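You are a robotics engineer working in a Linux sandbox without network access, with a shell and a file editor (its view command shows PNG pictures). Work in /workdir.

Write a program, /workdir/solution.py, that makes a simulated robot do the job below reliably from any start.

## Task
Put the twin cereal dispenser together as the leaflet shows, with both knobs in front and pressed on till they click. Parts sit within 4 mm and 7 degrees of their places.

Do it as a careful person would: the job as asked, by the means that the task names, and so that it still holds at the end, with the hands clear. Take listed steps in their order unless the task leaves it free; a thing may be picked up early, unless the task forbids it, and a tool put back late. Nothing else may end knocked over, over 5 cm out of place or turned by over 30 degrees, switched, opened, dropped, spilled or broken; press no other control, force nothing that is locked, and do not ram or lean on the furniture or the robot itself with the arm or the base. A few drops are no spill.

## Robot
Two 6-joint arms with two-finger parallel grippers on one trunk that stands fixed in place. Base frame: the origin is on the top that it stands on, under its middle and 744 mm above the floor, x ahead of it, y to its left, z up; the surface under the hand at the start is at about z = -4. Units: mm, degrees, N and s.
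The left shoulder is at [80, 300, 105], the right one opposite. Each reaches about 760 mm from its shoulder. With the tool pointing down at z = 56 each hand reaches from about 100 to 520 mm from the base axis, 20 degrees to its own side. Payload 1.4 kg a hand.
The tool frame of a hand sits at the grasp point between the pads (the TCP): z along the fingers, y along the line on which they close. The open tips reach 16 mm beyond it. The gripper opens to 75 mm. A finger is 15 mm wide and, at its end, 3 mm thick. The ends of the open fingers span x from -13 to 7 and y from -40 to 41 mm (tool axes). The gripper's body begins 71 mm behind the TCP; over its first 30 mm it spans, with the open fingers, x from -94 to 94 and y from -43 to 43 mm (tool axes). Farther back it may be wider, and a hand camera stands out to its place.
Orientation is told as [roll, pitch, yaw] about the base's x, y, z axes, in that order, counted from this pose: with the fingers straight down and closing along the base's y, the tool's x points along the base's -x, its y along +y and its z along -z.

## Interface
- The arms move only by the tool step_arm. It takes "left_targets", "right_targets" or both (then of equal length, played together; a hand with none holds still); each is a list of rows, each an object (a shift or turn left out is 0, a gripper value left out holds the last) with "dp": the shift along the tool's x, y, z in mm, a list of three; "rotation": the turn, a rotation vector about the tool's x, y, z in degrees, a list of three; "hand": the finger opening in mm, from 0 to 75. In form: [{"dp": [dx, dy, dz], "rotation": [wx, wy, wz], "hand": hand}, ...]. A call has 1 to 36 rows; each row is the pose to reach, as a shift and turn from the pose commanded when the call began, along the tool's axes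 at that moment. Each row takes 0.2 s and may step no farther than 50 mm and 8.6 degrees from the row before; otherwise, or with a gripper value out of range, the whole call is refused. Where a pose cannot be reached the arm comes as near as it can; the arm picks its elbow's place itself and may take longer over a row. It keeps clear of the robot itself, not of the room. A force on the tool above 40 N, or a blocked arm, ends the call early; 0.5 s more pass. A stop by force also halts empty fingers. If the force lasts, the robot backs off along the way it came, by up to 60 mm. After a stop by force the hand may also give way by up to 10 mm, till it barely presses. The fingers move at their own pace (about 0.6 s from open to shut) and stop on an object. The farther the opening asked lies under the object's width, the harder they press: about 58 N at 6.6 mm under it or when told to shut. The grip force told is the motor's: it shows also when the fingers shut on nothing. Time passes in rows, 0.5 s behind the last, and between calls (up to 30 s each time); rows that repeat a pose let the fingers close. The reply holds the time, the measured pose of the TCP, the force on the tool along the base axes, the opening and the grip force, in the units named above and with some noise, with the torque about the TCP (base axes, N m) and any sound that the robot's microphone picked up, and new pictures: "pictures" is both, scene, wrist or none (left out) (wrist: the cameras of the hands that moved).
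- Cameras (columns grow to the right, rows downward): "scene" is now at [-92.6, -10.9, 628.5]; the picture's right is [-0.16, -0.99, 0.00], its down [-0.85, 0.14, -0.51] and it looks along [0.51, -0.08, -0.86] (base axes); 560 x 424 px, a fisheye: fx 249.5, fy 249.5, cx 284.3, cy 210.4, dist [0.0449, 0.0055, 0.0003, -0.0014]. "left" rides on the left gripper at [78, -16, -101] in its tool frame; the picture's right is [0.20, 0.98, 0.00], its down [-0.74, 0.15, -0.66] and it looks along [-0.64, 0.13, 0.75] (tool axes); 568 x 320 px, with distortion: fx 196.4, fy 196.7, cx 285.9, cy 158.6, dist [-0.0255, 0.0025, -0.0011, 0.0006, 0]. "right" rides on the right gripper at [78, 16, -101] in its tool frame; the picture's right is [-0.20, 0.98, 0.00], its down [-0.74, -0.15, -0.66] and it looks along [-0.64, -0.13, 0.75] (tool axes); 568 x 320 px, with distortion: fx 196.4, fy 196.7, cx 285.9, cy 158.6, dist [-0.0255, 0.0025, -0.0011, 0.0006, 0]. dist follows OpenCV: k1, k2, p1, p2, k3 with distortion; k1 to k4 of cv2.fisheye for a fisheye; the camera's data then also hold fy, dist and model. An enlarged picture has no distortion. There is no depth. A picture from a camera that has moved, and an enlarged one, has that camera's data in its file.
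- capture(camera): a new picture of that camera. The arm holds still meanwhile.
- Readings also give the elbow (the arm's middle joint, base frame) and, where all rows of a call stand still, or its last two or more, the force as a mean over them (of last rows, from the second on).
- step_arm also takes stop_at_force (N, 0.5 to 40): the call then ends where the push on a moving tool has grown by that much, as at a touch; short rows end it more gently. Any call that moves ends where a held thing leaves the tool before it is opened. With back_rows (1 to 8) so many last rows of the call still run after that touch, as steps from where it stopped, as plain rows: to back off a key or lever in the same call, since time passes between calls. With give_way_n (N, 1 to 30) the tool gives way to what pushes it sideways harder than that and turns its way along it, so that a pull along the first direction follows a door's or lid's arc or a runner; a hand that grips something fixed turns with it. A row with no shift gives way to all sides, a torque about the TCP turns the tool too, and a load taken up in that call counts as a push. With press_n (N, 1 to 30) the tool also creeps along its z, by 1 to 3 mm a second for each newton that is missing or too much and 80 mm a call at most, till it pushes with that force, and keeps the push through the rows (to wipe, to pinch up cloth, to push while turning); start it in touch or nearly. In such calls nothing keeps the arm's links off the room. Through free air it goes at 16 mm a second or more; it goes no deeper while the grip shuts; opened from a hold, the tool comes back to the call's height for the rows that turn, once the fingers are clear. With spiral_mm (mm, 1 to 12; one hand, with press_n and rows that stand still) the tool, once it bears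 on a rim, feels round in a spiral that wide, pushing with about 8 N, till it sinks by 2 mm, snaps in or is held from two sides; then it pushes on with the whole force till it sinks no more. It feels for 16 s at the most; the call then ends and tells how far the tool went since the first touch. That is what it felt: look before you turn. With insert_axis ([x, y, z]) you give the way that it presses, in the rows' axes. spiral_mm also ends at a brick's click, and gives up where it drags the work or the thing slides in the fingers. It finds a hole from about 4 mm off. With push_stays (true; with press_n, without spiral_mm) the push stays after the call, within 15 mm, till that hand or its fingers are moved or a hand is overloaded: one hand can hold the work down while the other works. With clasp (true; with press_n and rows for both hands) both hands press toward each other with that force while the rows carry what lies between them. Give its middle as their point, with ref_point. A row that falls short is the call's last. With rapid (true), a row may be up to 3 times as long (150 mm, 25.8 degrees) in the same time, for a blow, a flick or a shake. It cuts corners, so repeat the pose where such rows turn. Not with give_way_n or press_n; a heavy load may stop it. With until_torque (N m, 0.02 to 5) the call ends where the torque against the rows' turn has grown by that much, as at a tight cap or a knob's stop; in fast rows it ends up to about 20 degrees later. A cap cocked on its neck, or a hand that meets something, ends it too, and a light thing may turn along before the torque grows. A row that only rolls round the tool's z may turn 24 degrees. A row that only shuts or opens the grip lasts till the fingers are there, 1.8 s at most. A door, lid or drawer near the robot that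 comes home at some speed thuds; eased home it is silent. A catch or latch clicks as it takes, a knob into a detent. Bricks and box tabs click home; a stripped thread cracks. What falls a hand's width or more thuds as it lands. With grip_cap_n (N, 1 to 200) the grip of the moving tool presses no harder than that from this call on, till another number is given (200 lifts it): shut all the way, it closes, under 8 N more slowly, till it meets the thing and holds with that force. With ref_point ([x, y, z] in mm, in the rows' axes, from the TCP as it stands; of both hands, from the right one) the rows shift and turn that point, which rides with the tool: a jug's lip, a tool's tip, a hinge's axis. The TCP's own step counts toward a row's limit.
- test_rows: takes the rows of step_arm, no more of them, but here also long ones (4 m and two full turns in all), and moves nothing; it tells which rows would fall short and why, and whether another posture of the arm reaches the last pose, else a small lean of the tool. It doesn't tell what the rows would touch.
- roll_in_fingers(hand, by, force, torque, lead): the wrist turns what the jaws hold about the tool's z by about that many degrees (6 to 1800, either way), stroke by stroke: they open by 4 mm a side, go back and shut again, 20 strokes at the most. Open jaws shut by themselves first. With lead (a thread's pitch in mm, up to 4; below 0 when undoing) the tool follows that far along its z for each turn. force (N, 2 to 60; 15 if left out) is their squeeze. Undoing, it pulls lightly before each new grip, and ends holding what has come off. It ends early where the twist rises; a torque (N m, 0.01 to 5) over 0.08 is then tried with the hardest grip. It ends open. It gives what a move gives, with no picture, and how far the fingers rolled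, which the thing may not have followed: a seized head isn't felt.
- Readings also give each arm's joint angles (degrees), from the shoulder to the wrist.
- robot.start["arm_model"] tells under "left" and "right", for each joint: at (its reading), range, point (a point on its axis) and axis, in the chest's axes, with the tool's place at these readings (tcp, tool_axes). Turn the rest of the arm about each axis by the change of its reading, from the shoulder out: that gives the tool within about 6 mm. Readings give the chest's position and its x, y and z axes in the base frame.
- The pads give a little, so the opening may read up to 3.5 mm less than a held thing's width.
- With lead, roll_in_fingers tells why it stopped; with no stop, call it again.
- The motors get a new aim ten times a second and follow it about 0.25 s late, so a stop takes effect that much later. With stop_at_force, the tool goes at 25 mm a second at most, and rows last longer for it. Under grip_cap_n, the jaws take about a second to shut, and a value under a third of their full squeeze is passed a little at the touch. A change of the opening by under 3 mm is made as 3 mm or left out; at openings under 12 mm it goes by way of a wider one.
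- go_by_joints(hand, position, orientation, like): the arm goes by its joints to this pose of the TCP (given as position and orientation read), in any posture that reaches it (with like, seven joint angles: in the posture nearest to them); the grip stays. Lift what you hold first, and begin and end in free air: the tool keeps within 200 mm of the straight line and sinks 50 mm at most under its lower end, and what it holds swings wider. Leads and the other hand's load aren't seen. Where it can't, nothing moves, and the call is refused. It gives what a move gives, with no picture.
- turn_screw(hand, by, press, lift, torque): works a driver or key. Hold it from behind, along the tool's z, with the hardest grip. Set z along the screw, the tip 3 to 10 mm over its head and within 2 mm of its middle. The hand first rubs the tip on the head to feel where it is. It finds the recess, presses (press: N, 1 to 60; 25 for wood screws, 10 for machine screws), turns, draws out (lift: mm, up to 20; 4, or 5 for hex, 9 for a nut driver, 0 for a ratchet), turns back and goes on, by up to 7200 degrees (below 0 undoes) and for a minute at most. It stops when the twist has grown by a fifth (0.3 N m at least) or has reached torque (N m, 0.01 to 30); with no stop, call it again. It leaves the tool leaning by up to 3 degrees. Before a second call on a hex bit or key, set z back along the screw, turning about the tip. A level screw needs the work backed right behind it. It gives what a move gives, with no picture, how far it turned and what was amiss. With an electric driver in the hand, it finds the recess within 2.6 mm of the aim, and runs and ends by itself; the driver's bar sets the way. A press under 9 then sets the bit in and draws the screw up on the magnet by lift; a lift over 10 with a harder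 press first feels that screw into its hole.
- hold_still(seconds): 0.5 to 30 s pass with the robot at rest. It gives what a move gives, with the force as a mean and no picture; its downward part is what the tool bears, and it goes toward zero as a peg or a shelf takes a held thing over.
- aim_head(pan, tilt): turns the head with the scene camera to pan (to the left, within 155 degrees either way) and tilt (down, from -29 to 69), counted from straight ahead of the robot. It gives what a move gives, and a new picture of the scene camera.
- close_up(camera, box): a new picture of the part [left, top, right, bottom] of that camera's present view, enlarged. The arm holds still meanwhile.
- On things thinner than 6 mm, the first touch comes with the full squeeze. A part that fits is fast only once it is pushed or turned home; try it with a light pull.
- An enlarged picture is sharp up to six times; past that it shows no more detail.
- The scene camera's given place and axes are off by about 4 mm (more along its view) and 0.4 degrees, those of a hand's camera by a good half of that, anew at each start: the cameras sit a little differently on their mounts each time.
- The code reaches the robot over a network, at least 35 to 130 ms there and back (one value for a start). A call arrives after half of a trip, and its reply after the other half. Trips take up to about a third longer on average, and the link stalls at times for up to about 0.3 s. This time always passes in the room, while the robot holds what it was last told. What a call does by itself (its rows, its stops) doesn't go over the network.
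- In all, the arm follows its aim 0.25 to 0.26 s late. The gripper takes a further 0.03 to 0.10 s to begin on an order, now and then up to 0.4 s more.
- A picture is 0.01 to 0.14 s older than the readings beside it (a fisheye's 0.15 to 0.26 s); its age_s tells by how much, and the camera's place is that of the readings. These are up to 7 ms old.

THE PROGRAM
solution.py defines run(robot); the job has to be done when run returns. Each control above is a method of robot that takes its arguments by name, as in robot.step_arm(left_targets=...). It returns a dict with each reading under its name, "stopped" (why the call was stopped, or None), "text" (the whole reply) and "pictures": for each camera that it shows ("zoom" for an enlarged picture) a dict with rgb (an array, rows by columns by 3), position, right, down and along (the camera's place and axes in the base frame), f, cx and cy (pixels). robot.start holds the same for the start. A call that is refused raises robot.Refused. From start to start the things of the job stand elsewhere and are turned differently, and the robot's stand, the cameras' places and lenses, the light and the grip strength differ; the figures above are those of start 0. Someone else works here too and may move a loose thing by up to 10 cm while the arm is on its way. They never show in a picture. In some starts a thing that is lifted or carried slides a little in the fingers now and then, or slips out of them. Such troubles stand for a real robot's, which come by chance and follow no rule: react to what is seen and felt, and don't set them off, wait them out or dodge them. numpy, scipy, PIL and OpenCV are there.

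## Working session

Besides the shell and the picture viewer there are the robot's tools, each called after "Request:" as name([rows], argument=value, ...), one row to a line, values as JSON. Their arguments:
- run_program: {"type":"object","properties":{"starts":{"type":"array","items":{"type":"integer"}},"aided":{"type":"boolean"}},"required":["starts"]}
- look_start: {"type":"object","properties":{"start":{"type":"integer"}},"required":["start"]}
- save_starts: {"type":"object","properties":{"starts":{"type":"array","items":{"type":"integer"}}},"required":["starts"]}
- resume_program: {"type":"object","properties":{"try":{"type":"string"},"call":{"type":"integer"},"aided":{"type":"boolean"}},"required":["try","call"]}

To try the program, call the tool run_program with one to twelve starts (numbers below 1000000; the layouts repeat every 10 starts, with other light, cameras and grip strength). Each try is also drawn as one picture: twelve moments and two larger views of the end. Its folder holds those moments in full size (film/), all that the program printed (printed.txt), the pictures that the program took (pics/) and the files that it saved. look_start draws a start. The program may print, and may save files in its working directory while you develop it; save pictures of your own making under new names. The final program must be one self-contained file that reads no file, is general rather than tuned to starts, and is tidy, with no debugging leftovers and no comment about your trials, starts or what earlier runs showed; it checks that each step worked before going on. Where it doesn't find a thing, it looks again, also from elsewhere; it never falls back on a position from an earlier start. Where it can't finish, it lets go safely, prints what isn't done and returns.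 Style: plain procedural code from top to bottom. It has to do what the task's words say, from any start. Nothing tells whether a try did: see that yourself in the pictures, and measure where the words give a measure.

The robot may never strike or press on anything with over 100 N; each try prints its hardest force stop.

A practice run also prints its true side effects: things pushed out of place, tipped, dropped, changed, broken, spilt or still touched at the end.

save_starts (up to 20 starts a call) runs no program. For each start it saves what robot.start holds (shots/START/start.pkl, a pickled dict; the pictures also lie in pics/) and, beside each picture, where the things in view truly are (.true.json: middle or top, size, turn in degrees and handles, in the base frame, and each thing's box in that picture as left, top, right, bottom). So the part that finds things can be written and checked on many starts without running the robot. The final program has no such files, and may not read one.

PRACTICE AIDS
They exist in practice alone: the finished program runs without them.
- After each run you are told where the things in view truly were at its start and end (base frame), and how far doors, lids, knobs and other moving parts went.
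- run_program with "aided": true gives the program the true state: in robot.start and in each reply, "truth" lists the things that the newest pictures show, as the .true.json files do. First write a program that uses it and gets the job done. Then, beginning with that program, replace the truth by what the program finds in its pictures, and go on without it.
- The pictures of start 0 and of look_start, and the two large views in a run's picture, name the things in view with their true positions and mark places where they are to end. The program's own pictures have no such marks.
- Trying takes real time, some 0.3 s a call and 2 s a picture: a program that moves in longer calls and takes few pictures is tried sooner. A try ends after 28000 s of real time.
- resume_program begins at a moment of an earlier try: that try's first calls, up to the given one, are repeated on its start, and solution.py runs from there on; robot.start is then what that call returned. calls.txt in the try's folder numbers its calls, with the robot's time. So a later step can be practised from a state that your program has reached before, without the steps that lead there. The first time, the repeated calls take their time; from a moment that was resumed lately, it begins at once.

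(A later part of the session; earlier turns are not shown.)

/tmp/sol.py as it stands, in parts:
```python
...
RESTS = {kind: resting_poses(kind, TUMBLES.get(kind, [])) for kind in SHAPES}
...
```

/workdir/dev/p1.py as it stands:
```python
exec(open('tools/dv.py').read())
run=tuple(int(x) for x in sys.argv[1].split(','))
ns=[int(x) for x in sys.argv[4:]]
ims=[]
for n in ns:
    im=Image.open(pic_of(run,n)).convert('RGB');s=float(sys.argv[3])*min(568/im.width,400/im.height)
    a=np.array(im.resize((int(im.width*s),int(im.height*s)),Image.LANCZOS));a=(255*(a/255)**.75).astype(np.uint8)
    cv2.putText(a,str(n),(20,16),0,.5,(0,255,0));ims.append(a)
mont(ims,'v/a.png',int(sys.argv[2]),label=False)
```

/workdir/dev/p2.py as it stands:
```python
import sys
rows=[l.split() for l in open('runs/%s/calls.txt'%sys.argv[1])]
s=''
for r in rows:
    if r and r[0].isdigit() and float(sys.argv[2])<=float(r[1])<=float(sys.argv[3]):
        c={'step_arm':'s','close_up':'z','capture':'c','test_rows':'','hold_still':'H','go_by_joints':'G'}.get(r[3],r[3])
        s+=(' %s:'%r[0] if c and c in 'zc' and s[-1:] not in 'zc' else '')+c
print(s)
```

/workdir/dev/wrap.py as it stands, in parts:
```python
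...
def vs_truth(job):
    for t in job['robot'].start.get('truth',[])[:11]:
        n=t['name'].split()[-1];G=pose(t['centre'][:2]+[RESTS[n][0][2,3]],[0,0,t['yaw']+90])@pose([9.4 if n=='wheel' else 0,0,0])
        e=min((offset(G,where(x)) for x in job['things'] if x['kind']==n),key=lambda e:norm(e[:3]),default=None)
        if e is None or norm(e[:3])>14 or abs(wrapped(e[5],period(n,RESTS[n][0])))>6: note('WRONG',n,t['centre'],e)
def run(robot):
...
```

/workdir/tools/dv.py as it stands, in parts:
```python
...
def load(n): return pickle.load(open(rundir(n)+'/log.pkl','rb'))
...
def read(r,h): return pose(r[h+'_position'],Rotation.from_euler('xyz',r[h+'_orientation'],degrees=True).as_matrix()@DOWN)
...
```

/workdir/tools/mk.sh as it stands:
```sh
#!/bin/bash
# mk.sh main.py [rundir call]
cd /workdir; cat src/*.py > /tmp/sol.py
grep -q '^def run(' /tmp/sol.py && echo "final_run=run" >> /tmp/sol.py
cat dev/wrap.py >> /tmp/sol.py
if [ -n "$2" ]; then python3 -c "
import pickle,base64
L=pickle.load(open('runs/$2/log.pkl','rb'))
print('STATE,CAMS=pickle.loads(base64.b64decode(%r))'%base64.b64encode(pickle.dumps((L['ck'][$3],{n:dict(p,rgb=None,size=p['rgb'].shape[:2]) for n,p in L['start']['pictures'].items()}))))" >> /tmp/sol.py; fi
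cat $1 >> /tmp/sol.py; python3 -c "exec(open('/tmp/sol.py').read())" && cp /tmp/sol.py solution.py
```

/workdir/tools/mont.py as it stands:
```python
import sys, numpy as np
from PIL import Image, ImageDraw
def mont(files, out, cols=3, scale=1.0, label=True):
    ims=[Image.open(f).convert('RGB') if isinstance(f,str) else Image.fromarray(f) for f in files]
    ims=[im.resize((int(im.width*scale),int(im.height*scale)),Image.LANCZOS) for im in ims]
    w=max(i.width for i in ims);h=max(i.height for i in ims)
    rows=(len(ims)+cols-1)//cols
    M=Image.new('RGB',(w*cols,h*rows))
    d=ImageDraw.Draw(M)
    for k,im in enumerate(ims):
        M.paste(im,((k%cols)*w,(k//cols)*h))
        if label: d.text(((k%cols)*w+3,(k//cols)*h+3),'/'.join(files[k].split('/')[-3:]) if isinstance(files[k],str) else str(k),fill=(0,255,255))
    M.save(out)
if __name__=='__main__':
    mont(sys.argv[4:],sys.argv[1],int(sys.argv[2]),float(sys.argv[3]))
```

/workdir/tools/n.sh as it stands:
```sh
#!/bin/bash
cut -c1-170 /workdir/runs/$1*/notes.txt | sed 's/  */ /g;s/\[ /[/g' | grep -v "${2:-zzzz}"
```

Request:
resume_program(try="038_start706", call=562, aided=true)

```text
start 706: the program ran to its end; ended at 1265 s after 1134 calls; force stops 0; side effects: none; picture: runs/042_start706/film.png
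truly, at the start (base frame, mm): dispenser stand middle [410.0, 60.0, 56.0], turned -103.0 degrees; dispenser chute middle [289.0, 212.0, 31.0], turned -133.0 degrees; paddle wheel middle [229.0, 370.0, 20.0], turned -110.0 degrees; cereal hopper middle [465.0, 280.0, 75.0], turned -95.0 degrees; hopper lid middle [524.0, 464.0, 16.0], turned -108.0 degrees; dispenser chute middle [186.0, -85.0, 31.0], turned -55.0 degrees; paddle wheel middle [281.0, -162.0, 20.0], turned -124.0 degrees; cereal hopper middle [430.0, -169.0, 75.0], turned -110.0 degrees; hopper lid middle [339.0, -338.0, 16.0], turned -78.0 degrees; dispenser knob middle [381.0, 493.0, 16.0], turned -105.0 degrees; dispenser knob middle [173.0, -264.0, 16.0], turned -98.0 degrees; oatmeal box middle [668.0, -346.0, 85.0], turned -101.0 degrees; oatmeal box middle [639.0, -493.0, 85.0], turned -101.0 degrees; cereal dispenser leaflet middle [700.0, 330.0, 132.0], turned -103.0 degrees
truly, at the end (base frame, mm): dispenser stand middle [410.0, 60.0, 56.0], turned -103.0 degrees; dispenser chute middle [418.0, 124.0, 126.0], turned -103.0 degrees; paddle wheel middle [412.0, 125.0, 140.0], turned -103.0 degrees; cereal hopper middle [418.0, 125.0, 224.0], turned -103.0 degrees; hopper lid middle [524.0, 464.0, 16.0], turned -108.0 degrees; dispenser chute middle [388.0, 0.0, 126.0], turned -103.0 degrees; paddle wheel middle [382.0, 2.0, 140.0], turned -103.0 degrees; cereal hopper middle [388.0, 0.0, 224.0], turned -103.0 degrees; hopper lid middle [339.0, -338.0, 16.0], turned -78.0 degrees; dispenser knob middle [373.0, 135.0, 140.0], turned -103.0 degrees; dispenser knob middle [343.0, 11.0, 140.0], turned -103.0 degrees
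```

```bash
cd /workdir; tools/n.sh 042_start706 'camfit\|glide\|best_fit [lswk]\|measure\|best_fit hopper 0.[0-4]\|CHECK\|line_up\|gap' | cut -c1-150 | head -40; cat /tmp/t42.txt
```

```text
9 767s table -11.20 -58 -474 762
15 770s stand [410.9 56.7 0. ] -13.78
40 821s best_fit hopper 0.68 [516. 339. 23.] -22 [-1. -0. 1.]
41 821s best_fit hopper 0.72 [516. 339. 23.] -23 [-1. -0. 1.]
831 960s shove [565.24 411.23 52.05] [504.9 344.48 49.91] [0.47 -0.63 -0.63]
834 970s SETBACK a hopper lay so that no hand could take it
835 970s TRUE [('hopper', [527.0, 273.0, 60.0], -102.0), ('hopper', [388.0, 0.0, 224.0], -103.0), ('eaflet', [709.0, 328.0, 132.0], -102.0)]
845 980s best_fit hopper 0.64 [464. 285. 32.] -12 [-1. -0. 0.]
975 980s plan hopper left -3.44 127.50 [464. 285.] [216. -81. 55.]
998 1088s TRUE [('hopper', [238.0, -157.0, 55.0], -164.0), ('hopper', [388.0, 0.0, 224.0], -103.0)]
1003 1097s best_fit hopper 0.63 [218. -86. 55.] -74 [-1. -0. 0.]
1063 1097s plan hopper right 2.73 40.00 [218. -86.] [213. 81. 0.]
1083 1164s TRUE [('hopper', [210.0, 83.0, 75.0], -86.0), ('hopper', [388.0, 0.0, 224.0], -103.0)]
1088 1175s best_fit hopper 0.69 [212. 82. 0.] 3 [0. 0. 1.]
1090 1175s plan hopper left 12.84 45.00 [212. 82.] [421. 122. 149.]
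1106 1226s watching True [67. -24. 123. 25. 21. 14.]
1120 1242s down hopper [-0.57 0.25 0.2 -0.49 -0.52 -0.04] [0.2 -1.4 0.8]
1123 1242s short 0.13
1129 1249s seated hopper [-0.09 0.15 -0.26 -0.21 -0. -0.47] 0.62 0.56
1130 1249s TRUE [('hopper', [418.0, 125.0, 224.0], -103.0), ('hopper', [388.0, 0.0, 224.0], -103.0), ('eaflet', [709.0, 328.0, 132.0], -102.0)]
1131 1249s TRUE [('hopper', [418.0, 125.0, 224.0], -103.0), ('hopper', [388.0, 0.0, 224.0], -103.0), ('eaflet', [709.0, 328.0, 132.0], -102.0)]
1134 1265s real 751 cpu 239
141 [334, -315] 4
148 [634, -175] 0 r74 0 none
145 [520, 221] 0 none
147 [505, 46] 0 r131 14
220 [326, -205] 0 r136 15
220 [571, 245] 0 l84 6
220 [283, -156] 0 r-33 6
221 [443, -103] 0 r-160 41
221 [526, -115] 0 r95 1
221 [185, 434] 0 l-13 3
222 [396, -207] 0 r-57 6
222 [509, 265] 0 l151 1
222 [540, 340] 0 l147 4
222 [633, 253] 0 l-136 0 l-129 24
223 [258, -30] 0 r-136 6
223 [51, -115] 0 r179 0 r177 0 none
226 [300, 262] 0 l79 13
227 [541, 229] 0 none
249 [331, 389] 0 l139 25
249 [472, 494] 0 l-105 9
249 [240, -36] 0 r-98 5
249 [378, 425] 0 l158 18
249 [509, 426] 0 l97 0 l-114 0 l93 0 l-99
```

```bash
cd /workdir; python3 - <<'E'
s=open('dev/wrap.py').read()
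s=s.replace("n=t['name'].split()[-1];G=","n=t['name'].split()[-1]\n        if n not in RESTS: continue\n        G=")
open('dev/wrap.py','w').write(s)
E
tools/mk.sh dev/m7.py
```

```text
(no output)
```

Request:
run_program(starts=[700,701,702,705,706,707,708,709], aided=true)

```text
start 700: the program ran to its end; ended at 3209 s after 3261 calls; force stops 0; side effects: none; picture: runs/043_start700/film.png
truly, at the start (base frame, mm): dispenser stand middle [381.0, 75.0, 49.0], turned -99.0 degrees; dispenser chute middle [241.0, 307.0, 23.0], turned -138.0 degrees; paddle wheel middle [259.0, 401.0, 13.0], turned -76.0 degrees; cereal hopper middle [442.0, 312.0, 67.0], turned -94.0 degrees; hopper lid middle [459.0, 490.0, 9.0], turned -101.0 degrees; dispenser chute middle [140.0, 16.0, 23.0], turned -61.0 degrees; paddle wheel middle [222.0, -106.0, 13.0], turned -116.0 degrees; cereal hopper middle [389.0, -148.0, 67.0], turned -110.0 degrees; hopper lid middle [394.0, -343.0, 9.0], turned -85.0 degrees; dispenser knob middle [306.0, 492.0, 8.0], turned -114.0 degrees; dispenser knob middle [233.0, -220.0, 8.0], turned -130.0 degrees; oatmeal box middle [639.0, -340.0, 77.0], turned -102.0 degrees; oatmeal box middle [609.0, -487.0, 77.0], turned -102.0 degrees; cereal dispenser leaflet middle [694.0, 391.0, 125.0], turned -100.0 degrees
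truly, at the end (base frame, mm): dispenser stand middle [381.0, 74.0, 49.0], turned -99.0 degrees; dispenser chute middle [387.0, 138.0, 123.0], turned -99.0 degrees; paddle wheel middle [259.0, 401.0, 13.0], turned -76.0 degrees; cereal hopper middle [575.0, 308.0, 47.0], turned -92.0 degrees; hopper lid middle [459.0, 490.0, 9.0], turned -101.0 degrees; dispenser chute middle [364.0, 13.0, 118.0], turned -99.0 degrees; paddle wheel middle [222.0, -106.0, 13.0], turned -116.0 degrees; cereal hopper middle [404.0, 134.0, 219.0], turned -99.0 degrees; hopper lid middle [394.0, -343.0, 9.0], turned -85.0 degrees; dispenser knob middle [306.0, 492.0, 8.0], turned -114.0 degrees; dispenser knob middle [233.0, -220.0, 8.0], turned -130.0 degrees
Trying again: a chute is not where it was.
Trying again: the left arm stopped: dev drop.
Trying again: the left arm stopped: stopped in row 9 (left hand): the arm was blocked (forearm on something outside); the commanded pose is now the measured one.
Trying again: a hopper lay so that no hand could take it.
Trying again: a hopper lay so that no hand could take it.
Trying again: a hopper is not where it was.
Trying again: a hopper is not where it was.
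Trying again: a hopper is not where it was.
Trying again: a hopper lay so that no hand could take it.
Trying again: a hopper lay so that no hand could take it.
Trying again: a hopper lay so that no hand could take it.
Trying again: a hopper lay so that no hand could take it.
Trying again: a hopper is not where it was.
Trying again: a hopper is not where it was.
Trying again: a hopper is not where it was.
Trying again: a hopper is not where it was.
Trying again: a hopper lay so that no hand could take it.
Trying again: a hopper lay so that no hand could take it.
3261 3208s EXC Traceback (most recent call last):
  File "solution.py", line 1869, in run
    try: dev_run(robot)
         ~~~~~~~^^^^^^^
  File "solution.py", line 1902, in dev_run
    for kind in('chute','hopper'): assemble(job,kind)
                                   ~~~~~~~~^^^^^^^^^^
  File "solution.py", line 1785, in assemble
    raise Failure(f'a {kind} could not be seated')
<run_path>.Failure: a hopper could not be seated

start 701: the program ran to its end; ended at 1605 s after 1885 calls; force stops 0; side effects: none; picture: runs/043_start701/film.png
truly, at the start (base frame, mm): dispenser stand middle [370.0, 101.0, 50.0], turned -86.0 degrees; dispenser chute middle [172.0, 202.0, 24.0], turned -105.0 degrees; paddle wheel middle [248.0, 323.0, 14.0], turned -106.0 degrees; cereal hopper middle [398.0, 322.0, 68.0], turned -88.0 degrees; hopper lid middle [380.0, 520.0, 10.0], turned -95.0 degrees; dispenser chute middle [226.0, -50.0, 24.0], turned -79.0 degrees; paddle wheel middle [269.0, -184.0, 14.0], turned -116.0 degrees; cereal hopper middle [451.0, -122.0, 68.0], turned -84.0 degrees; hopper lid middle [517.0, -274.0, 10.0], turned -57.0 degrees; dispenser knob middle [128.0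, 442.0, 10.0], turned -88.0 degrees; dispenser knob middle [393.0, -330.0, 10.0], turned -89.0 degrees; cereal dispenser leaflet middle [634.0, 403.0, 126.0], turned -87.0 degrees; oatmeal box middle [733.0, -233.0, 78.0], turned -88.0 degrees; oatmeal box middle [739.0, -383.0, 78.0], turned -88.0 degrees
truly, at the end (base frame, mm): dispenser stand middle [370.0, 101.0, 50.0], turned -86.0 degrees; dispenser chute middle [359.0, 165.0, 119.0], turned -86.0 degrees; paddle wheel middle [248.0, 323.0, 14.0], turned -106.0 degrees; cereal hopper middle [359.0, 166.0, 217.0], turned 4.0 degrees; hopper lid middle [380.0, 520.0, 10.0], turned -95.0 degrees; dispenser chute middle [367.0, 37.0, 119.0], turned -86.0 degrees; paddle wheel middle [269.0, -184.0, 14.0], turned -116.0 degrees; cereal hopper middle [368.0, 37.0, 217.0], turned 3.0 degrees; hopper lid middle [527.0, -273.0, 10.0], turned -57.0 degrees; dispenser knob middle [128.0, 442.0, 10.0], turned -88.0 degrees; dispenser knob middle [368.0, -400.0, 10.0], turned -126.0 degrees
Trying again: a chute is not where it was.
Trying again: the right arm stopped: dev drop.
Trying again: the left arm stopped: dev drop.
Trying again: a hopper is not where it was.
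Trying again: a hopper lay so that no hand could take it.

start 702: the program ran to its end; ended at 1127 s after 1944 calls; force stops 0; side effects: none; picture: runs/043_start702/film.png
truly, at the start (base frame, mm): dispenser stand middle [383.0, 61.0, 55.0], turned -96.0 degrees; dispenser chute middle [233.0, 219.0, 30.0], turned -79.0 degrees; paddle wheel middle [359.0, 329.0, 19.0], turned -69.0 degrees; cereal hopper middle [528.0, 256.0, 74.0], turned -116.0 degrees; hopper lid middle [548.0, 442.0, 15.0], turned -130.0 degrees; dispenser chute middle [189.0, -77.0, 30.0], turned -110.0 degrees; paddle wheel middle [154.0, -149.0, 19.0], turned -103.0 degrees; cereal hopper middle [363.0, -174.0, 74.0], turned -115.0 degrees; hopper lid middle [314.0, -322.0, 15.0], turned -101.0 degrees; dispenser knob middle [350.0, 422.0, 15.0], turned -102.0 degrees; dispenser knob middle [114.0, -204.0, 15.0], turned -94.0 degrees; oatmeal box middle [637.0, -375.0, 84.0], turned -105.0 degrees; oatmeal box middle [598.0, -520.0, 84.0], turned -105.0 degrees; cereal dispenser leaflet middle [741.0, 307.0, 131.0], turned -102.0 degrees
truly, at the end (base frame, mm): dispenser stand middle [383.0, 61.0, 55.0], turned -96.0 degrees; dispenser chute middle [383.0, 126.0, 125.0], turned -96.0 degrees; paddle wheel middle [359.0, 329.0, 19.0], turned -69.0 degrees; cereal hopper middle [383.0, 126.0, 223.0], turned -96.0 degrees; hopper lid middle [544.0, 451.0, 15.0], turned -129.0 degrees; dispenser chute middle [368.0, -2.0, 125.0], turned -96.0 degrees; paddle wheel middle [154.0, -149.0, 19.0], turned -103.0 degrees; cereal hopper middle [368.0, -3.0, 223.0], turned -7.0 degrees; hopper lid middle [311.0, -323.0, 15.0], turned -101.0 degrees; dispenser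 knob middle [350.0, 422.0, 15.0], turned -102.0 degrees; dispenser knob middle [114.0, -204.0, 15.0], turned -94.0 degrees
Trying again: a hopper is not where it was.
Trying again: the left arm stopped: dev drop.
Trying again: the right arm stopped: dev drop.
Trying again: a hopper lay so that no hand could take it.

start 705: the program ran to its end; ended at 722 s after 643 calls; force stops 0; side effects: none; picture: runs/043_start705/film.png
truly, at the start (base frame, mm): dispenser stand middle [399.0, 96.0, 53.0], turned -77.0 degrees; dispenser chute middle [170.0, 224.0, 28.0], turned -108.0 degrees; paddle wheel middle [203.0, 334.0, 17.0], turned -88.0 degrees; cereal hopper middle [390.0, 318.0, 72.0], turned -73.0 degrees; hopper lid middle [359.0, 466.0, 13.0], turned -59.0 degrees; dispenser chute middle [246.0, -1.0, 28.0], turned -104.0 degrees; paddle wheel middle [243.0, -167.0, 17.0], turned -64.0 degrees; cereal hopper middle [450.0, -134.0, 72.0], turned -77.0 degrees; hopper lid middle [529.0, -263.0, 13.0], turned -74.0 degrees; dispenser knob middle [182.0, 461.0, 13.0], turned -92.0 degrees; dispenser knob middle [265.0, -244.0, 13.0], turned -79.0 degrees; cereal dispenser leaflet middle [580.0, 472.0, 129.0], turned -77.0 degrees; oatmeal box middle [763.0, -218.0, 82.0], turned -81.0 degrees; oatmeal box middle [787.0, -366.0, 82.0], turned -81.0 degrees
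truly, at the end (base frame, mm): dispenser stand middle [399.0, 96.0, 53.0], turned -77.0 degrees; dispenser chute middle [377.0, 157.0, 123.0], turned -77.0 degrees; paddle wheel middle [203.0, 334.0, 17.0], turned -88.0 degrees; cereal hopper middle [377.0, 158.0, 221.0], turned -166.0 degrees; hopper lid middle [354.0, 467.0, 13.0], turned -58.0 degrees; dispenser chute middle [406.0, 32.0, 123.0], turned -77.0 degrees; paddle wheel middle [243.0, -167.0, 17.0], turned -64.0 degrees; cereal hopper middle [407.0, 32.0, 221.0], turned 103.0 degrees; hopper lid middle [529.0, -263.0, 13.0], turned -74.0 degrees; dispenser knob middle [182.0, 461.0, 13.0], turned -92.0 degrees; dispenser knob middle [186.0, -231.0, 13.0], turned -112.0 degrees
Trying again: the left arm stopped: dev drop.
Trying again: the right arm stopped: dev drop.

start 706: the program ran to its end; ended at 567 s after 319 calls; force stops 0; side effects: none; picture: runs/043_start706/film.png
truly, at the start (base frame, mm): dispenser stand middle [410.0, 60.0, 56.0], turned -103.0 degrees; dispenser chute middle [289.0, 212.0, 31.0], turned -133.0 degrees; paddle wheel middle [229.0, 370.0, 20.0], turned -110.0 degrees; cereal hopper middle [465.0, 280.0, 75.0], turned -95.0 degrees; hopper lid middle [524.0, 464.0, 16.0], turned -108.0 degrees; dispenser chute middle [186.0, -85.0, 31.0], turned -55.0 degrees; paddle wheel middle [281.0, -162.0, 20.0], turned -124.0 degrees; cereal hopper middle [430.0, -169.0, 75.0], turned -110.0 degrees; hopper lid middle [339.0, -338.0, 16.0], turned -78.0 degrees; dispenser knob middle [381.0, 493.0, 16.0], turned -105.0 degrees; dispenser knob middle [173.0, -264.0, 16.0], turned -98.0 degrees; oatmeal box middle [668.0, -346.0, 85.0], turned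 -101.0 degrees; oatmeal box middle [639.0, -493.0, 85.0], turned -101.0 degrees; cereal dispenser leaflet middle [700.0, 330.0, 132.0], turned -103.0 degrees
truly, at the end (base frame, mm): dispenser stand middle [410.0, 60.0, 56.0], turned -103.0 degrees; dispenser chute middle [417.0, 125.0, 126.0], turned -103.0 degrees; paddle wheel middle [229.0, 370.0, 20.0], turned -110.0 degrees; cereal hopper middle [418.0, 125.0, 224.0], turned -104.0 degrees; hopper lid middle [524.0, 464.0, 16.0], turned -108.0 degrees; dispenser chute middle [388.0, 0.0, 126.0], turned -103.0 degrees; paddle wheel middle [281.0, -162.0, 20.0], turned -124.0 degrees; cereal hopper middle [388.0, 0.0, 224.0], turned -103.0 degrees; hopper lid middle [339.0, -338.0, 16.0], turned -78.0 degrees; dispenser knob middle [381.0, 493.0, 16.0], turned -105.0 degrees; dispenser knob middle [173.0, -264.0, 16.0], turned -98.0 degrees
Trying again: the left arm stopped: dev drop.
Trying again: the left arm stopped: dev drop.

start 707: the program ran to its end; ended at 873 s after 787 calls; force stops 0; side effects: none; picture: runs/043_start707/film.png
truly, at the start (base frame, mm): dispenser stand middle [382.0, 61.0, 51.0], turned -104.0 degrees; dispenser chute middle [201.0, 240.0, 26.0], turned -132.0 degrees; paddle wheel middle [318.0, 347.0, 16.0], turned -98.0 degrees; cereal hopper middle [446.0, 271.0, 70.0], turned -103.0 degrees; hopper lid middle [475.0, 455.0, 11.0], turned -111.0 degrees; dispenser chute middle [230.0, -123.0, 26.0], turned -50.0 degrees; paddle wheel middle [211.0, -215.0, 16.0], turned -84.0 degrees; cereal hopper middle [430.0, -174.0, 70.0], turned -109.0 degrees; hopper lid middle [394.0, -357.0, 11.0], turned -122.0 degrees; dispenser knob middle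 [368.0, 426.0, 11.0], turned -92.0 degrees; dispenser knob middle [224.0, -306.0, 11.0], turned -125.0 degrees; oatmeal box middle [666.0, -344.0, 80.0], turned -99.0 degrees; oatmeal box middle [643.0, -492.0, 80.0], turned -99.0 degrees
truly, at the end (base frame, mm): dispenser stand middle [382.0, 61.0, 51.0], turned -104.0 degrees; dispenser chute middle [391.0, 126.0, 121.0], turned -104.0 degrees; paddle wheel middle [307.0, 351.0, 16.0], turned -96.0 degrees; cereal hopper middle [391.0, 126.0, 219.0], turned 166.0 degrees; hopper lid middle [475.0, 455.0, 11.0], turned -111.0 degrees; dispenser chute middle [359.0, 2.0, 121.0], turned -104.0 degrees; paddle wheel middle [211.0, -215.0, 16.0], turned -84.0 degrees; cereal hopper middle [360.0, 2.0, 219.0], turned -104.0 degrees; hopper lid middle [394.0, -357.0, 11.0], turned -122.0 degrees; dispenser knob middle [368.0, 449.0, 11.0], turned -124.0 degrees; dispenser knob middle [224.0, -306.0, 11.0], turned -125.0 degrees
Trying again: the left arm stopped: dev drop.
Trying again: a hopper lay so that no hand could take it.
Trying again: the left arm stopped: dev drop.

start 708: the program ran to its end; ended at 2515 s after 3337 calls; force stops 0; side effects: none; picture: runs/043_start708/film.png
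truly, at the start (base frame, mm): dispenser stand middle [380.0, 36.0, 51.0], turned -100.0 degrees; dispenser chute middle [357.0, 251.0, 26.0], turned -123.0 degrees; paddle wheel middle [225.0, 333.0, 16.0], turned -94.0 degrees; cereal hopper middle [497.0, 258.0, 70.0], turned -111.0 degrees; hopper lid middle [533.0, 425.0, 11.0], turned -94.0 degrees; dispenser chute middle [323.0, -166.0, 26.0], turned -121.0 degrees; paddle wheel middle [138.0, -113.0, 16.0], turned -115.0 degrees; cereal hopper middle [463.0, -211.0, 70.0], turned -108.0 degrees; hopper lid middle [286.0, -360.0, 11.0], turned -132.0 degrees; dispenser knob middle [425.0, 466.0, 11.0], turned -68.0 degrees; dispenser knob middle [233.0, -224.0, 11.0], turned -77.0 degrees; oatmeal box middle [623.0, -393.0, 80.0], turned -105.0 degrees; oatmeal box middle [584.0, -538.0, 80.0], turned -105.0 degrees
truly, at the end (base frame, mm): dispenser stand middle [380.0, 36.0, 51.0], turned -100.0 degrees; dispenser chute middle [384.0, 101.0, 121.0], turned -100.0 degrees; paddle wheel middle [225.0, 333.0, 16.0], turned -94.0 degrees; cereal hopper middle [384.0, 101.0, 219.0], turned 80.0 degrees; hopper lid middle [542.0, 431.0, 11.0], turned -99.0 degrees; dispenser chute middle [361.0, -25.0, 121.0], turned -100.0 degrees; paddle wheel middle [138.0, -113.0, 16.0], turned -115.0 degrees; cereal hopper middle [362.0, -25.0, 219.0], turned -100.0 degrees; hopper lid middle [257.0, -374.0, 11.0], turned -131.0 degrees; dispenser knob middle [436.0, 514.0, 11.0], turned -141.0 degrees; dispenser knob middle [233.0, -224.0, 11.0], turned -77.0 degrees
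Trying again: the left arm stopped: dev drop.
Trying again: something is in the way of the left arm.
Trying again: the fingers did not get hold of the hopper.
Trying again: a hopper is not where it was.
Trying again: the fingers did not get hold of the hopper.
Trying again: the fingers did not get hold of the hopper.
Trying again: the fingers did not get hold of the hopper.
Trying again: a hopper is not where it was.
Trying again: the fingers did not get hold of the hopper.
Trying again: a hopper is not where it was.
Trying again: the left arm stopped: stopped in row 9 (left hand): the held thing left the tool; the commanded pose is now the measured one.
Trying again: the right arm stopped: dev drop.

start 709: the program ran to its end; ended at 1282 s after 916 calls; force stops 0; side effects: none; picture: runs/043_start709/film.png
truly, at the start (base frame, mm): dispenser stand middle [391.0, 188.0, 55.0], turned -86.0 degrees; dispenser chute middle [161.0, 310.0, 29.0], turned -84.0 degrees; paddle wheel middle [223.0, 415.0, 19.0], turned -69.0 degrees; cereal hopper middle [377.0, 408.0, 73.0], turned -78.0 degrees; hopper lid middle [364.0, 608.0, 15.0], turned -128.0 degrees; dispenser chute middle [127.0, 39.0, 29.0], turned -61.0 degrees; paddle wheel middle [192.0, -97.0, 19.0], turned -89.0 degrees; cereal hopper middle [387.0, -34.0, 73.0], turned -85.0 degrees; hopper lid middle [365.0, -169.0, 15.0], turned -91.0 degrees; dispenser knob middle [188.0, 527.0, 15.0], turned -56.0 degrees; dispenser knob middle [266.0, -185.0, 15.0], turned -67.0 degrees; oatmeal box middle [694.0, -302.0, 83.0], turned -87.0 degrees; oatmeal box middle [685.0, -152.0, 83.0], turned -87.0 degrees; cereal dispenser leaflet middle [589.0, 461.0, 131.0], turned -81.0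 degrees
truly, at the end (base frame, mm): dispenser stand middle [391.0, 188.0, 55.0], turned -86.0 degrees; dispenser chute middle [378.0, 252.0, 124.0], turned -87.0 degrees; paddle wheel middle [223.0, 415.0, 19.0], turned -69.0 degrees; cereal hopper middle [379.0, 252.0, 222.0], turned -177.0 degrees; hopper lid middle [359.0, 610.0, 15.0], turned -128.0 degrees; dispenser chute middle [388.0, 124.0, 124.0], turned -86.0 degrees; paddle wheel middle [192.0, -97.0, 19.0], turned -89.0 degrees; cereal hopper middle [388.0, 124.0, 222.0], turned -86.0 degrees; hopper lid middle [365.0, -169.0, 15.0], turned -91.0 degrees; dispenser knob middle [188.0, 527.0, 15.0], turned -56.0 degrees; dispenser knob middle [266.0, -185.0, 15.0], turned -67.0 degrees
Trying again: the left arm stopped: dev drop.
Trying again: the left arm stopped: dev drop.
Trying again: a hopper lay so that no hand could take it.
Trying again: a hopper lay so that no hand could take it.
```

```bash
cd /workdir; for s in 700 701 702 705 706 707 708 709; do echo "## $s"; tools/n.sh 043_start$s | grep 'SETBACK\|shove\|plan hopper\|seated hopper\|DONE\|EXC\|Failure\|Error' | grep -v 'dev drop' | cut -d' ' -f1,3- | sed 's/\.00//g;s/hopper/h/;s/\. / /g;s/\.\]/]/g;s/seated h.*/SEATED/' | cut -c1-90 | tr '\n' '|'; echo; done
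```

```text
## 700
288 SETBACK a chute is not where it was|362 plan h left 13.59 45 [449 309] [388 138 149]|396 plan h left 13.35 45 [393 -151] [388 138 149]|435 SEATED|613 plan h left 5.39 62.50 [670 532] [496 328 0]|620 SETBACK the left arm stopped: stopped in row 9 (left hand): the arm was blocked (forea|843 SETBACK a h lay so that no hand could take it|1041 SETBACK a h lay so that no hand could take it|1083 plan h left 7.59 55 [616 531] [368 10 149]|1089 SETBACK a h is not where it was|1252 plan h left -4.05 62.50 [555 -476] [368 10 149]|1258 SETBACK a h is not where it was|1498 plan h left -8.03 25 [672 266] [427 320 0]|1509 SETBACK a h is not where it was|1693 SETBACK a h lay so that no hand could take it|1853 SETBACK a h lay so that no hand could take it|2041 SETBACK a h lay so that no hand could take it|2245 SETBACK a h lay so that no hand could take it|2448 plan h left -3.91 30 [621 340] [451 308 0]|2454 SETBACK a h is not where it was|2571 plan h left 0.01 57.50 [525 -298] [368 10 149]|2577 SETBACK a h is not where it was|2699 plan h left 4.85 45 [623 536] [368 10 149]|2732 SETBACK a h is not where it was|2850 plan h left 0.01 62.50 [532 -423] [460 317 0]|2856 SETBACK a h is not where it was|3068 shove [540.55 161.68 100.58] [541.85 271.67 100.58] [0.28 -0.37 -0.89]|3071 SETBACK a h lay so that no hand could take it|3260 SETBACK a h lay so that no hand could take it|3261 EXC Traceback (most recent call last):| Failure(f'a {kind} could not be seated')|<run_path>.Failure: h could not be seated|
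## 701
160 SETBACK a chute is not where it was|274 plan h right 11.88 52.50 [454 -121] [369 38 149]|617 plan h right -31.71 90 [465 -239] [168 76 150]|827 plan h left -15.06 137.50 [173 80] [204 155 55]|931 plan h right 1.57 32.50 [205 150] [180 15 0]|971 plan h left 12.15 50 [186 26] [369 38 149]|1021 SEATED|1031 plan h left 13.43 45 [399 323] [360 166 149]|1150 plan h right 4.87 60 [714 -372] [260 -451 55]|1155 SETBACK a h is not where it was|1400 SETBACK a h lay so that no hand could take it|1552 plan h left -41.37 135 [497 295] [212 153 55]|1808 plan h right -13.14 22.50 [211 150] [185 -35 0]|1843 plan h left 13.12 45 [194 -27] [360 166 149]|1882 SEATED|1885 DONE|
## 702
165 plan h left 13.30 45 [540 255] [392 125 149]|172 SETBACK a h is not where it was|186 plan h left 13.27 45 [568 298] [392 125 149]|215 plan h left 10.21 57.50 [590 264] [392 125 149]|266 SEATED|277 plan h right 10.22 57.50 [371 -176] [377 -3 149]|822 plan h right -25.53 90 [288 -252] [396 -344 150]|1134 shove [410.09 -260.13 117.93] [377.54 -354.68 117.83] [0.65 0.04 -0.76]|1137 SETBACK a h lay so that no hand could take it|1459 plan h right -22.59 140 [398 -420] [188 20 150]|1750 plan h right -14.92 142.50 [189 18] [195 -20 55]|1867 plan h left 3.68 45 [200 -14] [248 466 0]|1899 plan h left 9.65 62.50 [250 469] [377 -3 149]|1940 SEATED|1944 DONE|
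## 705
266 plan h left 13.36 45 [391 322] [379 162 149]|296 plan h left 12.18 47.50 [458 344] [379 161 149]|336 SEATED|346 plan h right 12.30 52.50 [454 -131] [410 35 149]|563 plan h left -3.88 135 [298 -198] [186 93 55]|599 plan h right 9.65 60 [192 89] [410 35 149]|640 SEATED|643 DONE|
## 706
166 plan h left 12.34 50 [431 -172] [390 -2 149]|199 plan h left 12.28 50 [404 -152] [390 -2 149]|242 SEATED|253 plan h left 13.73 45 [471 278] [422 123 149]|279 plan h left 12.52 52.50 [472 271] [422 123 149]|316 SEATED|319 DONE|
## 707
289 plan h left 11.86 52.50 [433 -173] [361 2 149]|453 shove [576.91 -55.6 90.04] [539.11 -148.19 90.04] [0.56 0.44 -0.7 ]|456 SETBACK a h lay so that no hand could take it|619 plan h right -16 130 [534 -152] [199 -13 55]|653 plan h left 8.73 55 [203 -11] [361 2 149]|695 SEATED|707 plan h left 13.62 45 [448 273] [393 128 149]|748 plan h left 12.61 42.50 [439 294] [393 128 149]|785 SEATED|787 DONE|
## 708
158 plan h left 13.38 45 [503 260] [389 104 149]|420 plan h left -19.42 90 [489 353] [403 446 150]|448 SETBACK something is in the way of the left arm|677 plan h left -16.36 102.50 [475 330] [242 498 150]|814 plan h right -6.83 142.50 [249 501] [174 16 55]|857 SETBACK the fingers did not get hold of the h|1026 plan h right -9.55 155 [249 501] [232 108 55]|1042 SETBACK a h is not where it was|1211 plan h right -8.30 130 [249 501] [190 -14 55]|1254 SETBACK the fingers did not get hold of the h|1438 plan h right -12.36 142.50 [249 501] [213 10 55]|1481 SETBACK the fingers did not get hold of the h|1710 plan h right -14.15 130 [249 501] [205 61 55]|1753 SETBACK the fingers did not get hold of the h|1957 plan h right -12.80 155 [249 501] [182 107 55]|1982 SETBACK a h is not where it was|2159 plan h right -17.56 142.50 [249 501] [211 34 55]|2202 SETBACK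 the fingers did not get hold of the h|2395 plan h right -14.54 155 [249 501] [204 104 55]|2411 SETBACK a h is not where it was|2600 plan h left -24.67 135 [249 501] [185 42 150]|2612 SETBACK the left arm stopped: stopped in row 9 (left hand): the held thing left the t|2839 plan h left -18.20 142.50 [372 461] [167 51 150]|3007 plan h right -9.20 145 [167 51] [235 110 55]|3039 plan h left 9.87 57.50 [240 118] [389 104 149]|3082 SEATED|3093 plan h right 10.32 57.50 [468 -209] [366 -23 149]|3261 plan h right -5.29 62.50 [413 -266] [429 -277 0]|3291 plan h right 10.61 60 [434 -275] [366 -23 149]|3334 SEATED|3337 DONE|
## 709
351 plan h left 12.72 45 [385 -36] [385 122 149]|441 plan h right -7.74 127.50 [524 -14] [137 -22 55]|485 plan h left 10.78 55 [141 -6] [385 122 149]|522 SEATED|533 plan h left 13.65 45 [376 407] [376 250 149]|701 SETBACK a h lay so that no hand could take it|809 SETBACK a h lay so that no hand could take it|873 plan h left 12.98 45 [447 452] [377 251 149]|913 SEATED|916 DONE|
```

```bash
cd /workdir; tools/n.sh 043_start700 'camfit\|glide\|best_fit [lswk]\|best_fit hopper 0.[0-3]\|line_up\|gap' | awk '($1>=362 && $1<=396) || ($1>=435 && $1<=660)' | cut -c1-130 | head -60; python3 - <<'E'
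note=lambda *a:0
exec(open('tools/dv.py').read())
L=load((43,700))
for n,c,k,r,a in L['log']:
    if 613<=n<=624 and c!='test_rows':
        print(n,c,len(k.get('left_targets',[])),r.get('left_position'),r.get('left_joint angles'),[(t['centre']) for t in r.get('truth',[]) if 'cereal hopper'==t['name']])
E
```

```text
362 410s plan hopper left 13.59 45.00 [449. 309.] [388. 138. 149.]
364 416s measure hopper True 0.76 d [0. -0.1 0. 0. 0. 0.3] l[-3.2 1. -2.2 -0. -0.4 0.1]
366 418s measure hopper True 0.80 d [0.2 0. 0. 0. 0. 0.1] l[0.1 2.1 0.4 -0.1 0. -0.2]
368 421s measure hopper True 0.84 d [-1.2 -0.8 0. 0. 0. -0.8] l[0.2 0.1 0.1 0. -0. 0. ]
371 424s measure hopper True 0.77 d [1.2 0.3 -0.2 0. -0.3 -0.1] l[1.3 0.1 0.7 0. 0.1 0. ]
372 430s REPLY step_arm None {'heard': 'thud'}
372 430s DROP 12 [453. 252. 246.]
372 430s SETBACK the left arm stopped: dev drop
375 435s CHECKPOINT hopper
378 440s TRUE ([389.0, -148.0, 67.0], -110.0)
378 440s TRUE ([528.0, 258.0, 53.0], -96.0)
380 440s best_fit hopper 0.75 [393. -151. 0.] 70 [0. 0. 1.]
390 440s best_fit hopper 0.40 [606. 492. 23.] -2 [-1. 0. 1.]
396 440s plan hopper left 13.35 45.00 [393. -151.] [388. 138. 149.]
435 546s measure stand True 0.54 d [-0.4 -0.3 0. 0. 0. 0. ] l[-0.8 0.8 -0.2 -0. -0.3 -0.1] r[0.2 0.3 -0.2 0. 0. 0. ]
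435 546s seated hopper [0.23 -0.39 0.04 0.06 -0.03 -0.27] 0.63 0.57
435 546s CHECKPOINT hopper
449 559s best_fit hopper 0.40 [606. 492. 23.] -2 [-1. 0. 1.]
455 559s best_fit hopper 0.42 [607. 406. 16.] -9 [-1. -0. 1.]
458 609s best_fit hopper 0.41 [616. -356. 29.] 168 [-0. 0. 1.]
468 642s best_fit hopper 0.40 [523. -418. 24.] -39 [-1. 0. 1.]
493 710s best_fit hopper 0.43 [691. 362. 40.] 174 [-1. 0. 0.]
496 710s best_fit hopper 0.45 [548. 395. 27.] 29 [-0. 0. 1.]
503 751s best_fit hopper 0.40 [720. 448. 24.] 173 [-1. -0. 1.]
505 751s best_fit hopper 0.54 [587. 451. 27.] 1 [-1. 0. 1.]
507 751s best_fit hopper 0.62 [670. 532. 70.] 124 [-1. -0. -0.]
508 751s best_fit hopper 0.51 [571. 341. 29.] 1 [-1. 0. 1.]
511 751s best_fit hopper 0.44 [575. 341. 17.] 2 [-1. 0. 1.]
613 780s plan hopper left 5.39 62.50 [670. 532.] [496. 328. 0.]
616 806s measure hopper False 0.13 d [0. 0. 0. 0. 0. 0.]
616 806s measure hopper True 0.58 d [3. 0.7 0.7 3.3 6. 0.8] l[0.9 -5.5 -1.1 0.6 0.1 0. ]
618 813s REPLY step_arm stopped in row 9 (left hand): the arm was blocked (forearm on something outside); the commanded pose is no
620 816s SETBACK the left arm stopped: stopped in row 9 (left hand): the arm was blocked (forearm on something outside); the comma
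621 819s CHECKPOINT hopper
626 834s TRUE ([552.0, 263.0, 47.0], -90.0)
636 834s best_fit hopper 0.50 [585. 169. 43.] 97 [-1. -0. 0.]
641 834s best_fit hopper 0.41 [632. 456. 18.] 6 [-1. 0. 1.]
646 885s best_fit hopper 0.45 [626. -533. 19.] 146 [-1. 0. 1.]
646 885s best_fit hopper 0.41 [662. -325. 14.] -164 [-1. 0. 1.]
646 885s best_fit hopper 0.42 [528. -464. 29.] -36 [-1. -0. 1.]
647 885s best_fit hopper 0.45 [541. -473. 23.] -35 [-1. -0. 1.]
649 885s best_fit hopper 0.45 [544. -475. 26.] -35 [-1. -0. 1.]
614 step_arm 30 [539.5, 347.5, 377.5] [4.3, -4.0, 0.0, 101.0, -9.7, 108.9, -45.1] [[528.0, 258.0, 53.0], [384.0, 139.0, 216.0]]
615 step_arm 29 [620.7, 348.3, 162.6] [8.7, 40.4, 0.0, 109.0, -70.8, 125.8, -90.0] [[518.0, 254.0, 47.0], [388.0, 138.0, 217.0]]
616 capture 0 None None [[518.0, 254.0, 47.0], [388.0, 138.0, 217.0]]
617 step_arm 13 [651.3, 363.2, 169.7] [7.7, 48.4, 0.0, 94.6, -68.0, 130.7, -95.5] [[568.0, 259.0, 48.0], [405.0, 135.0, 219.0]]
618 step_arm 9 [646.2, 363.2, 180.3] [7.8, 47.7, 0.0, 95.3, -70.8, 130.9, -95.7] [[566.0, 258.0, 49.0], [405.0, 135.0, 219.0]]
619 step_arm 2 [646.2, 362.9, 180.6] [7.8, 47.7, 0.0, 95.2, -70.8, 130.9, -95.7] [[566.0, 258.0, 49.0], [405.0, 135.0, 219.0]]
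620 step_arm 8 [636.1, 345.1, 177.4] [10.2, 47.6, 0.0, 97.1, -74.3, 133.5, -96.2] [[561.0, 245.0, 50.0], [405.0, 134.0, 219.0]]
621 hold_still 0 [636.1, 345.1, 177.4] [10.2, 47.6, 0.0, 97.1, -74.2, 133.5, -96.2] [[561.0, 245.0, 50.0], [405.0, 134.0, 219.0]]
622 step_arm 22 [617.3, 394.0, 275.1] [2.8, 21.0, 0.0, 99.1, -34.3, 121.9, -64.1] [[552.0, 263.0, 47.0], [405.0, 134.0, 219.0]]
623 step_arm 22 [490.0, 356.8, 400.0] [1.1, -11.6, 0.0, 94.8, 10.2, 105.5, -29.6] [[552.0, 263.0, 47.0], [405.0, 134.0, 219.0]]
624 step_arm 21 [288.5, 303.6, 426.0] [-2.2, -39.0, 0.0, 88.5, 51.5, 88.6, 1.2] [[552.0, 263.0, 47.0], [405.0, 134.0, 219.0]]
```

View /workdir/runs/043_start700/film.png

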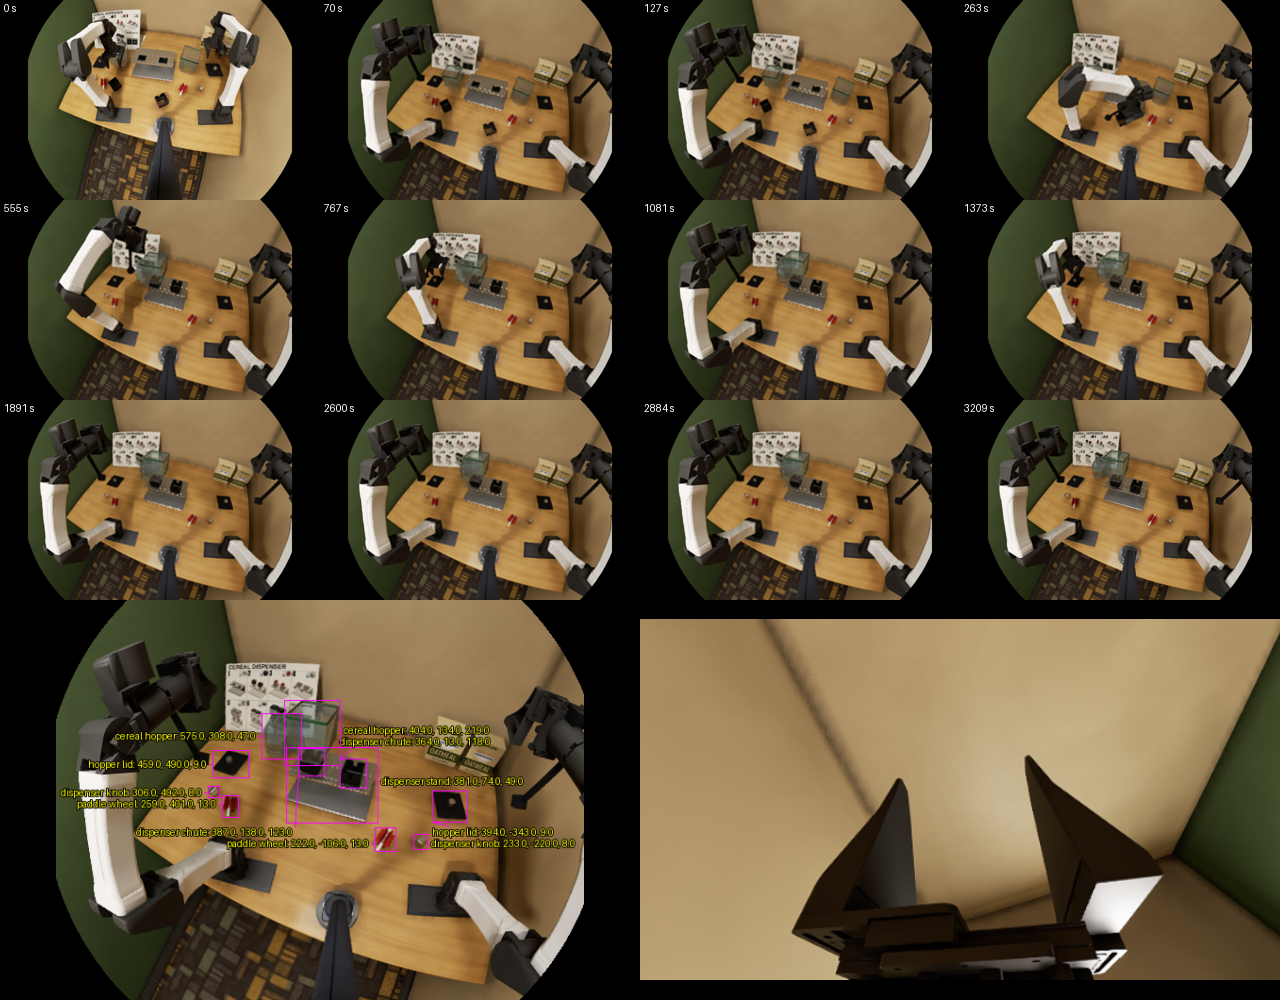

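```bash
cd /workdir; python3 dev/p2.py 043_start700 430 445; python3 dev/p2.py 043_start700 550 785; python3 dev/p1.py 43,700 3 0.9 386 387 479 490 501 507
```

```text
HsssG 378:zzzzzzzzzzz
ss 438:zzzzzzzzzzzzzzzzzzs 457:czzzzzzzzss 468:cczzzzzzzss 479:czzzzzzzzsss 491:czzzzzzzzsss 503:czzzzzzzzs
```

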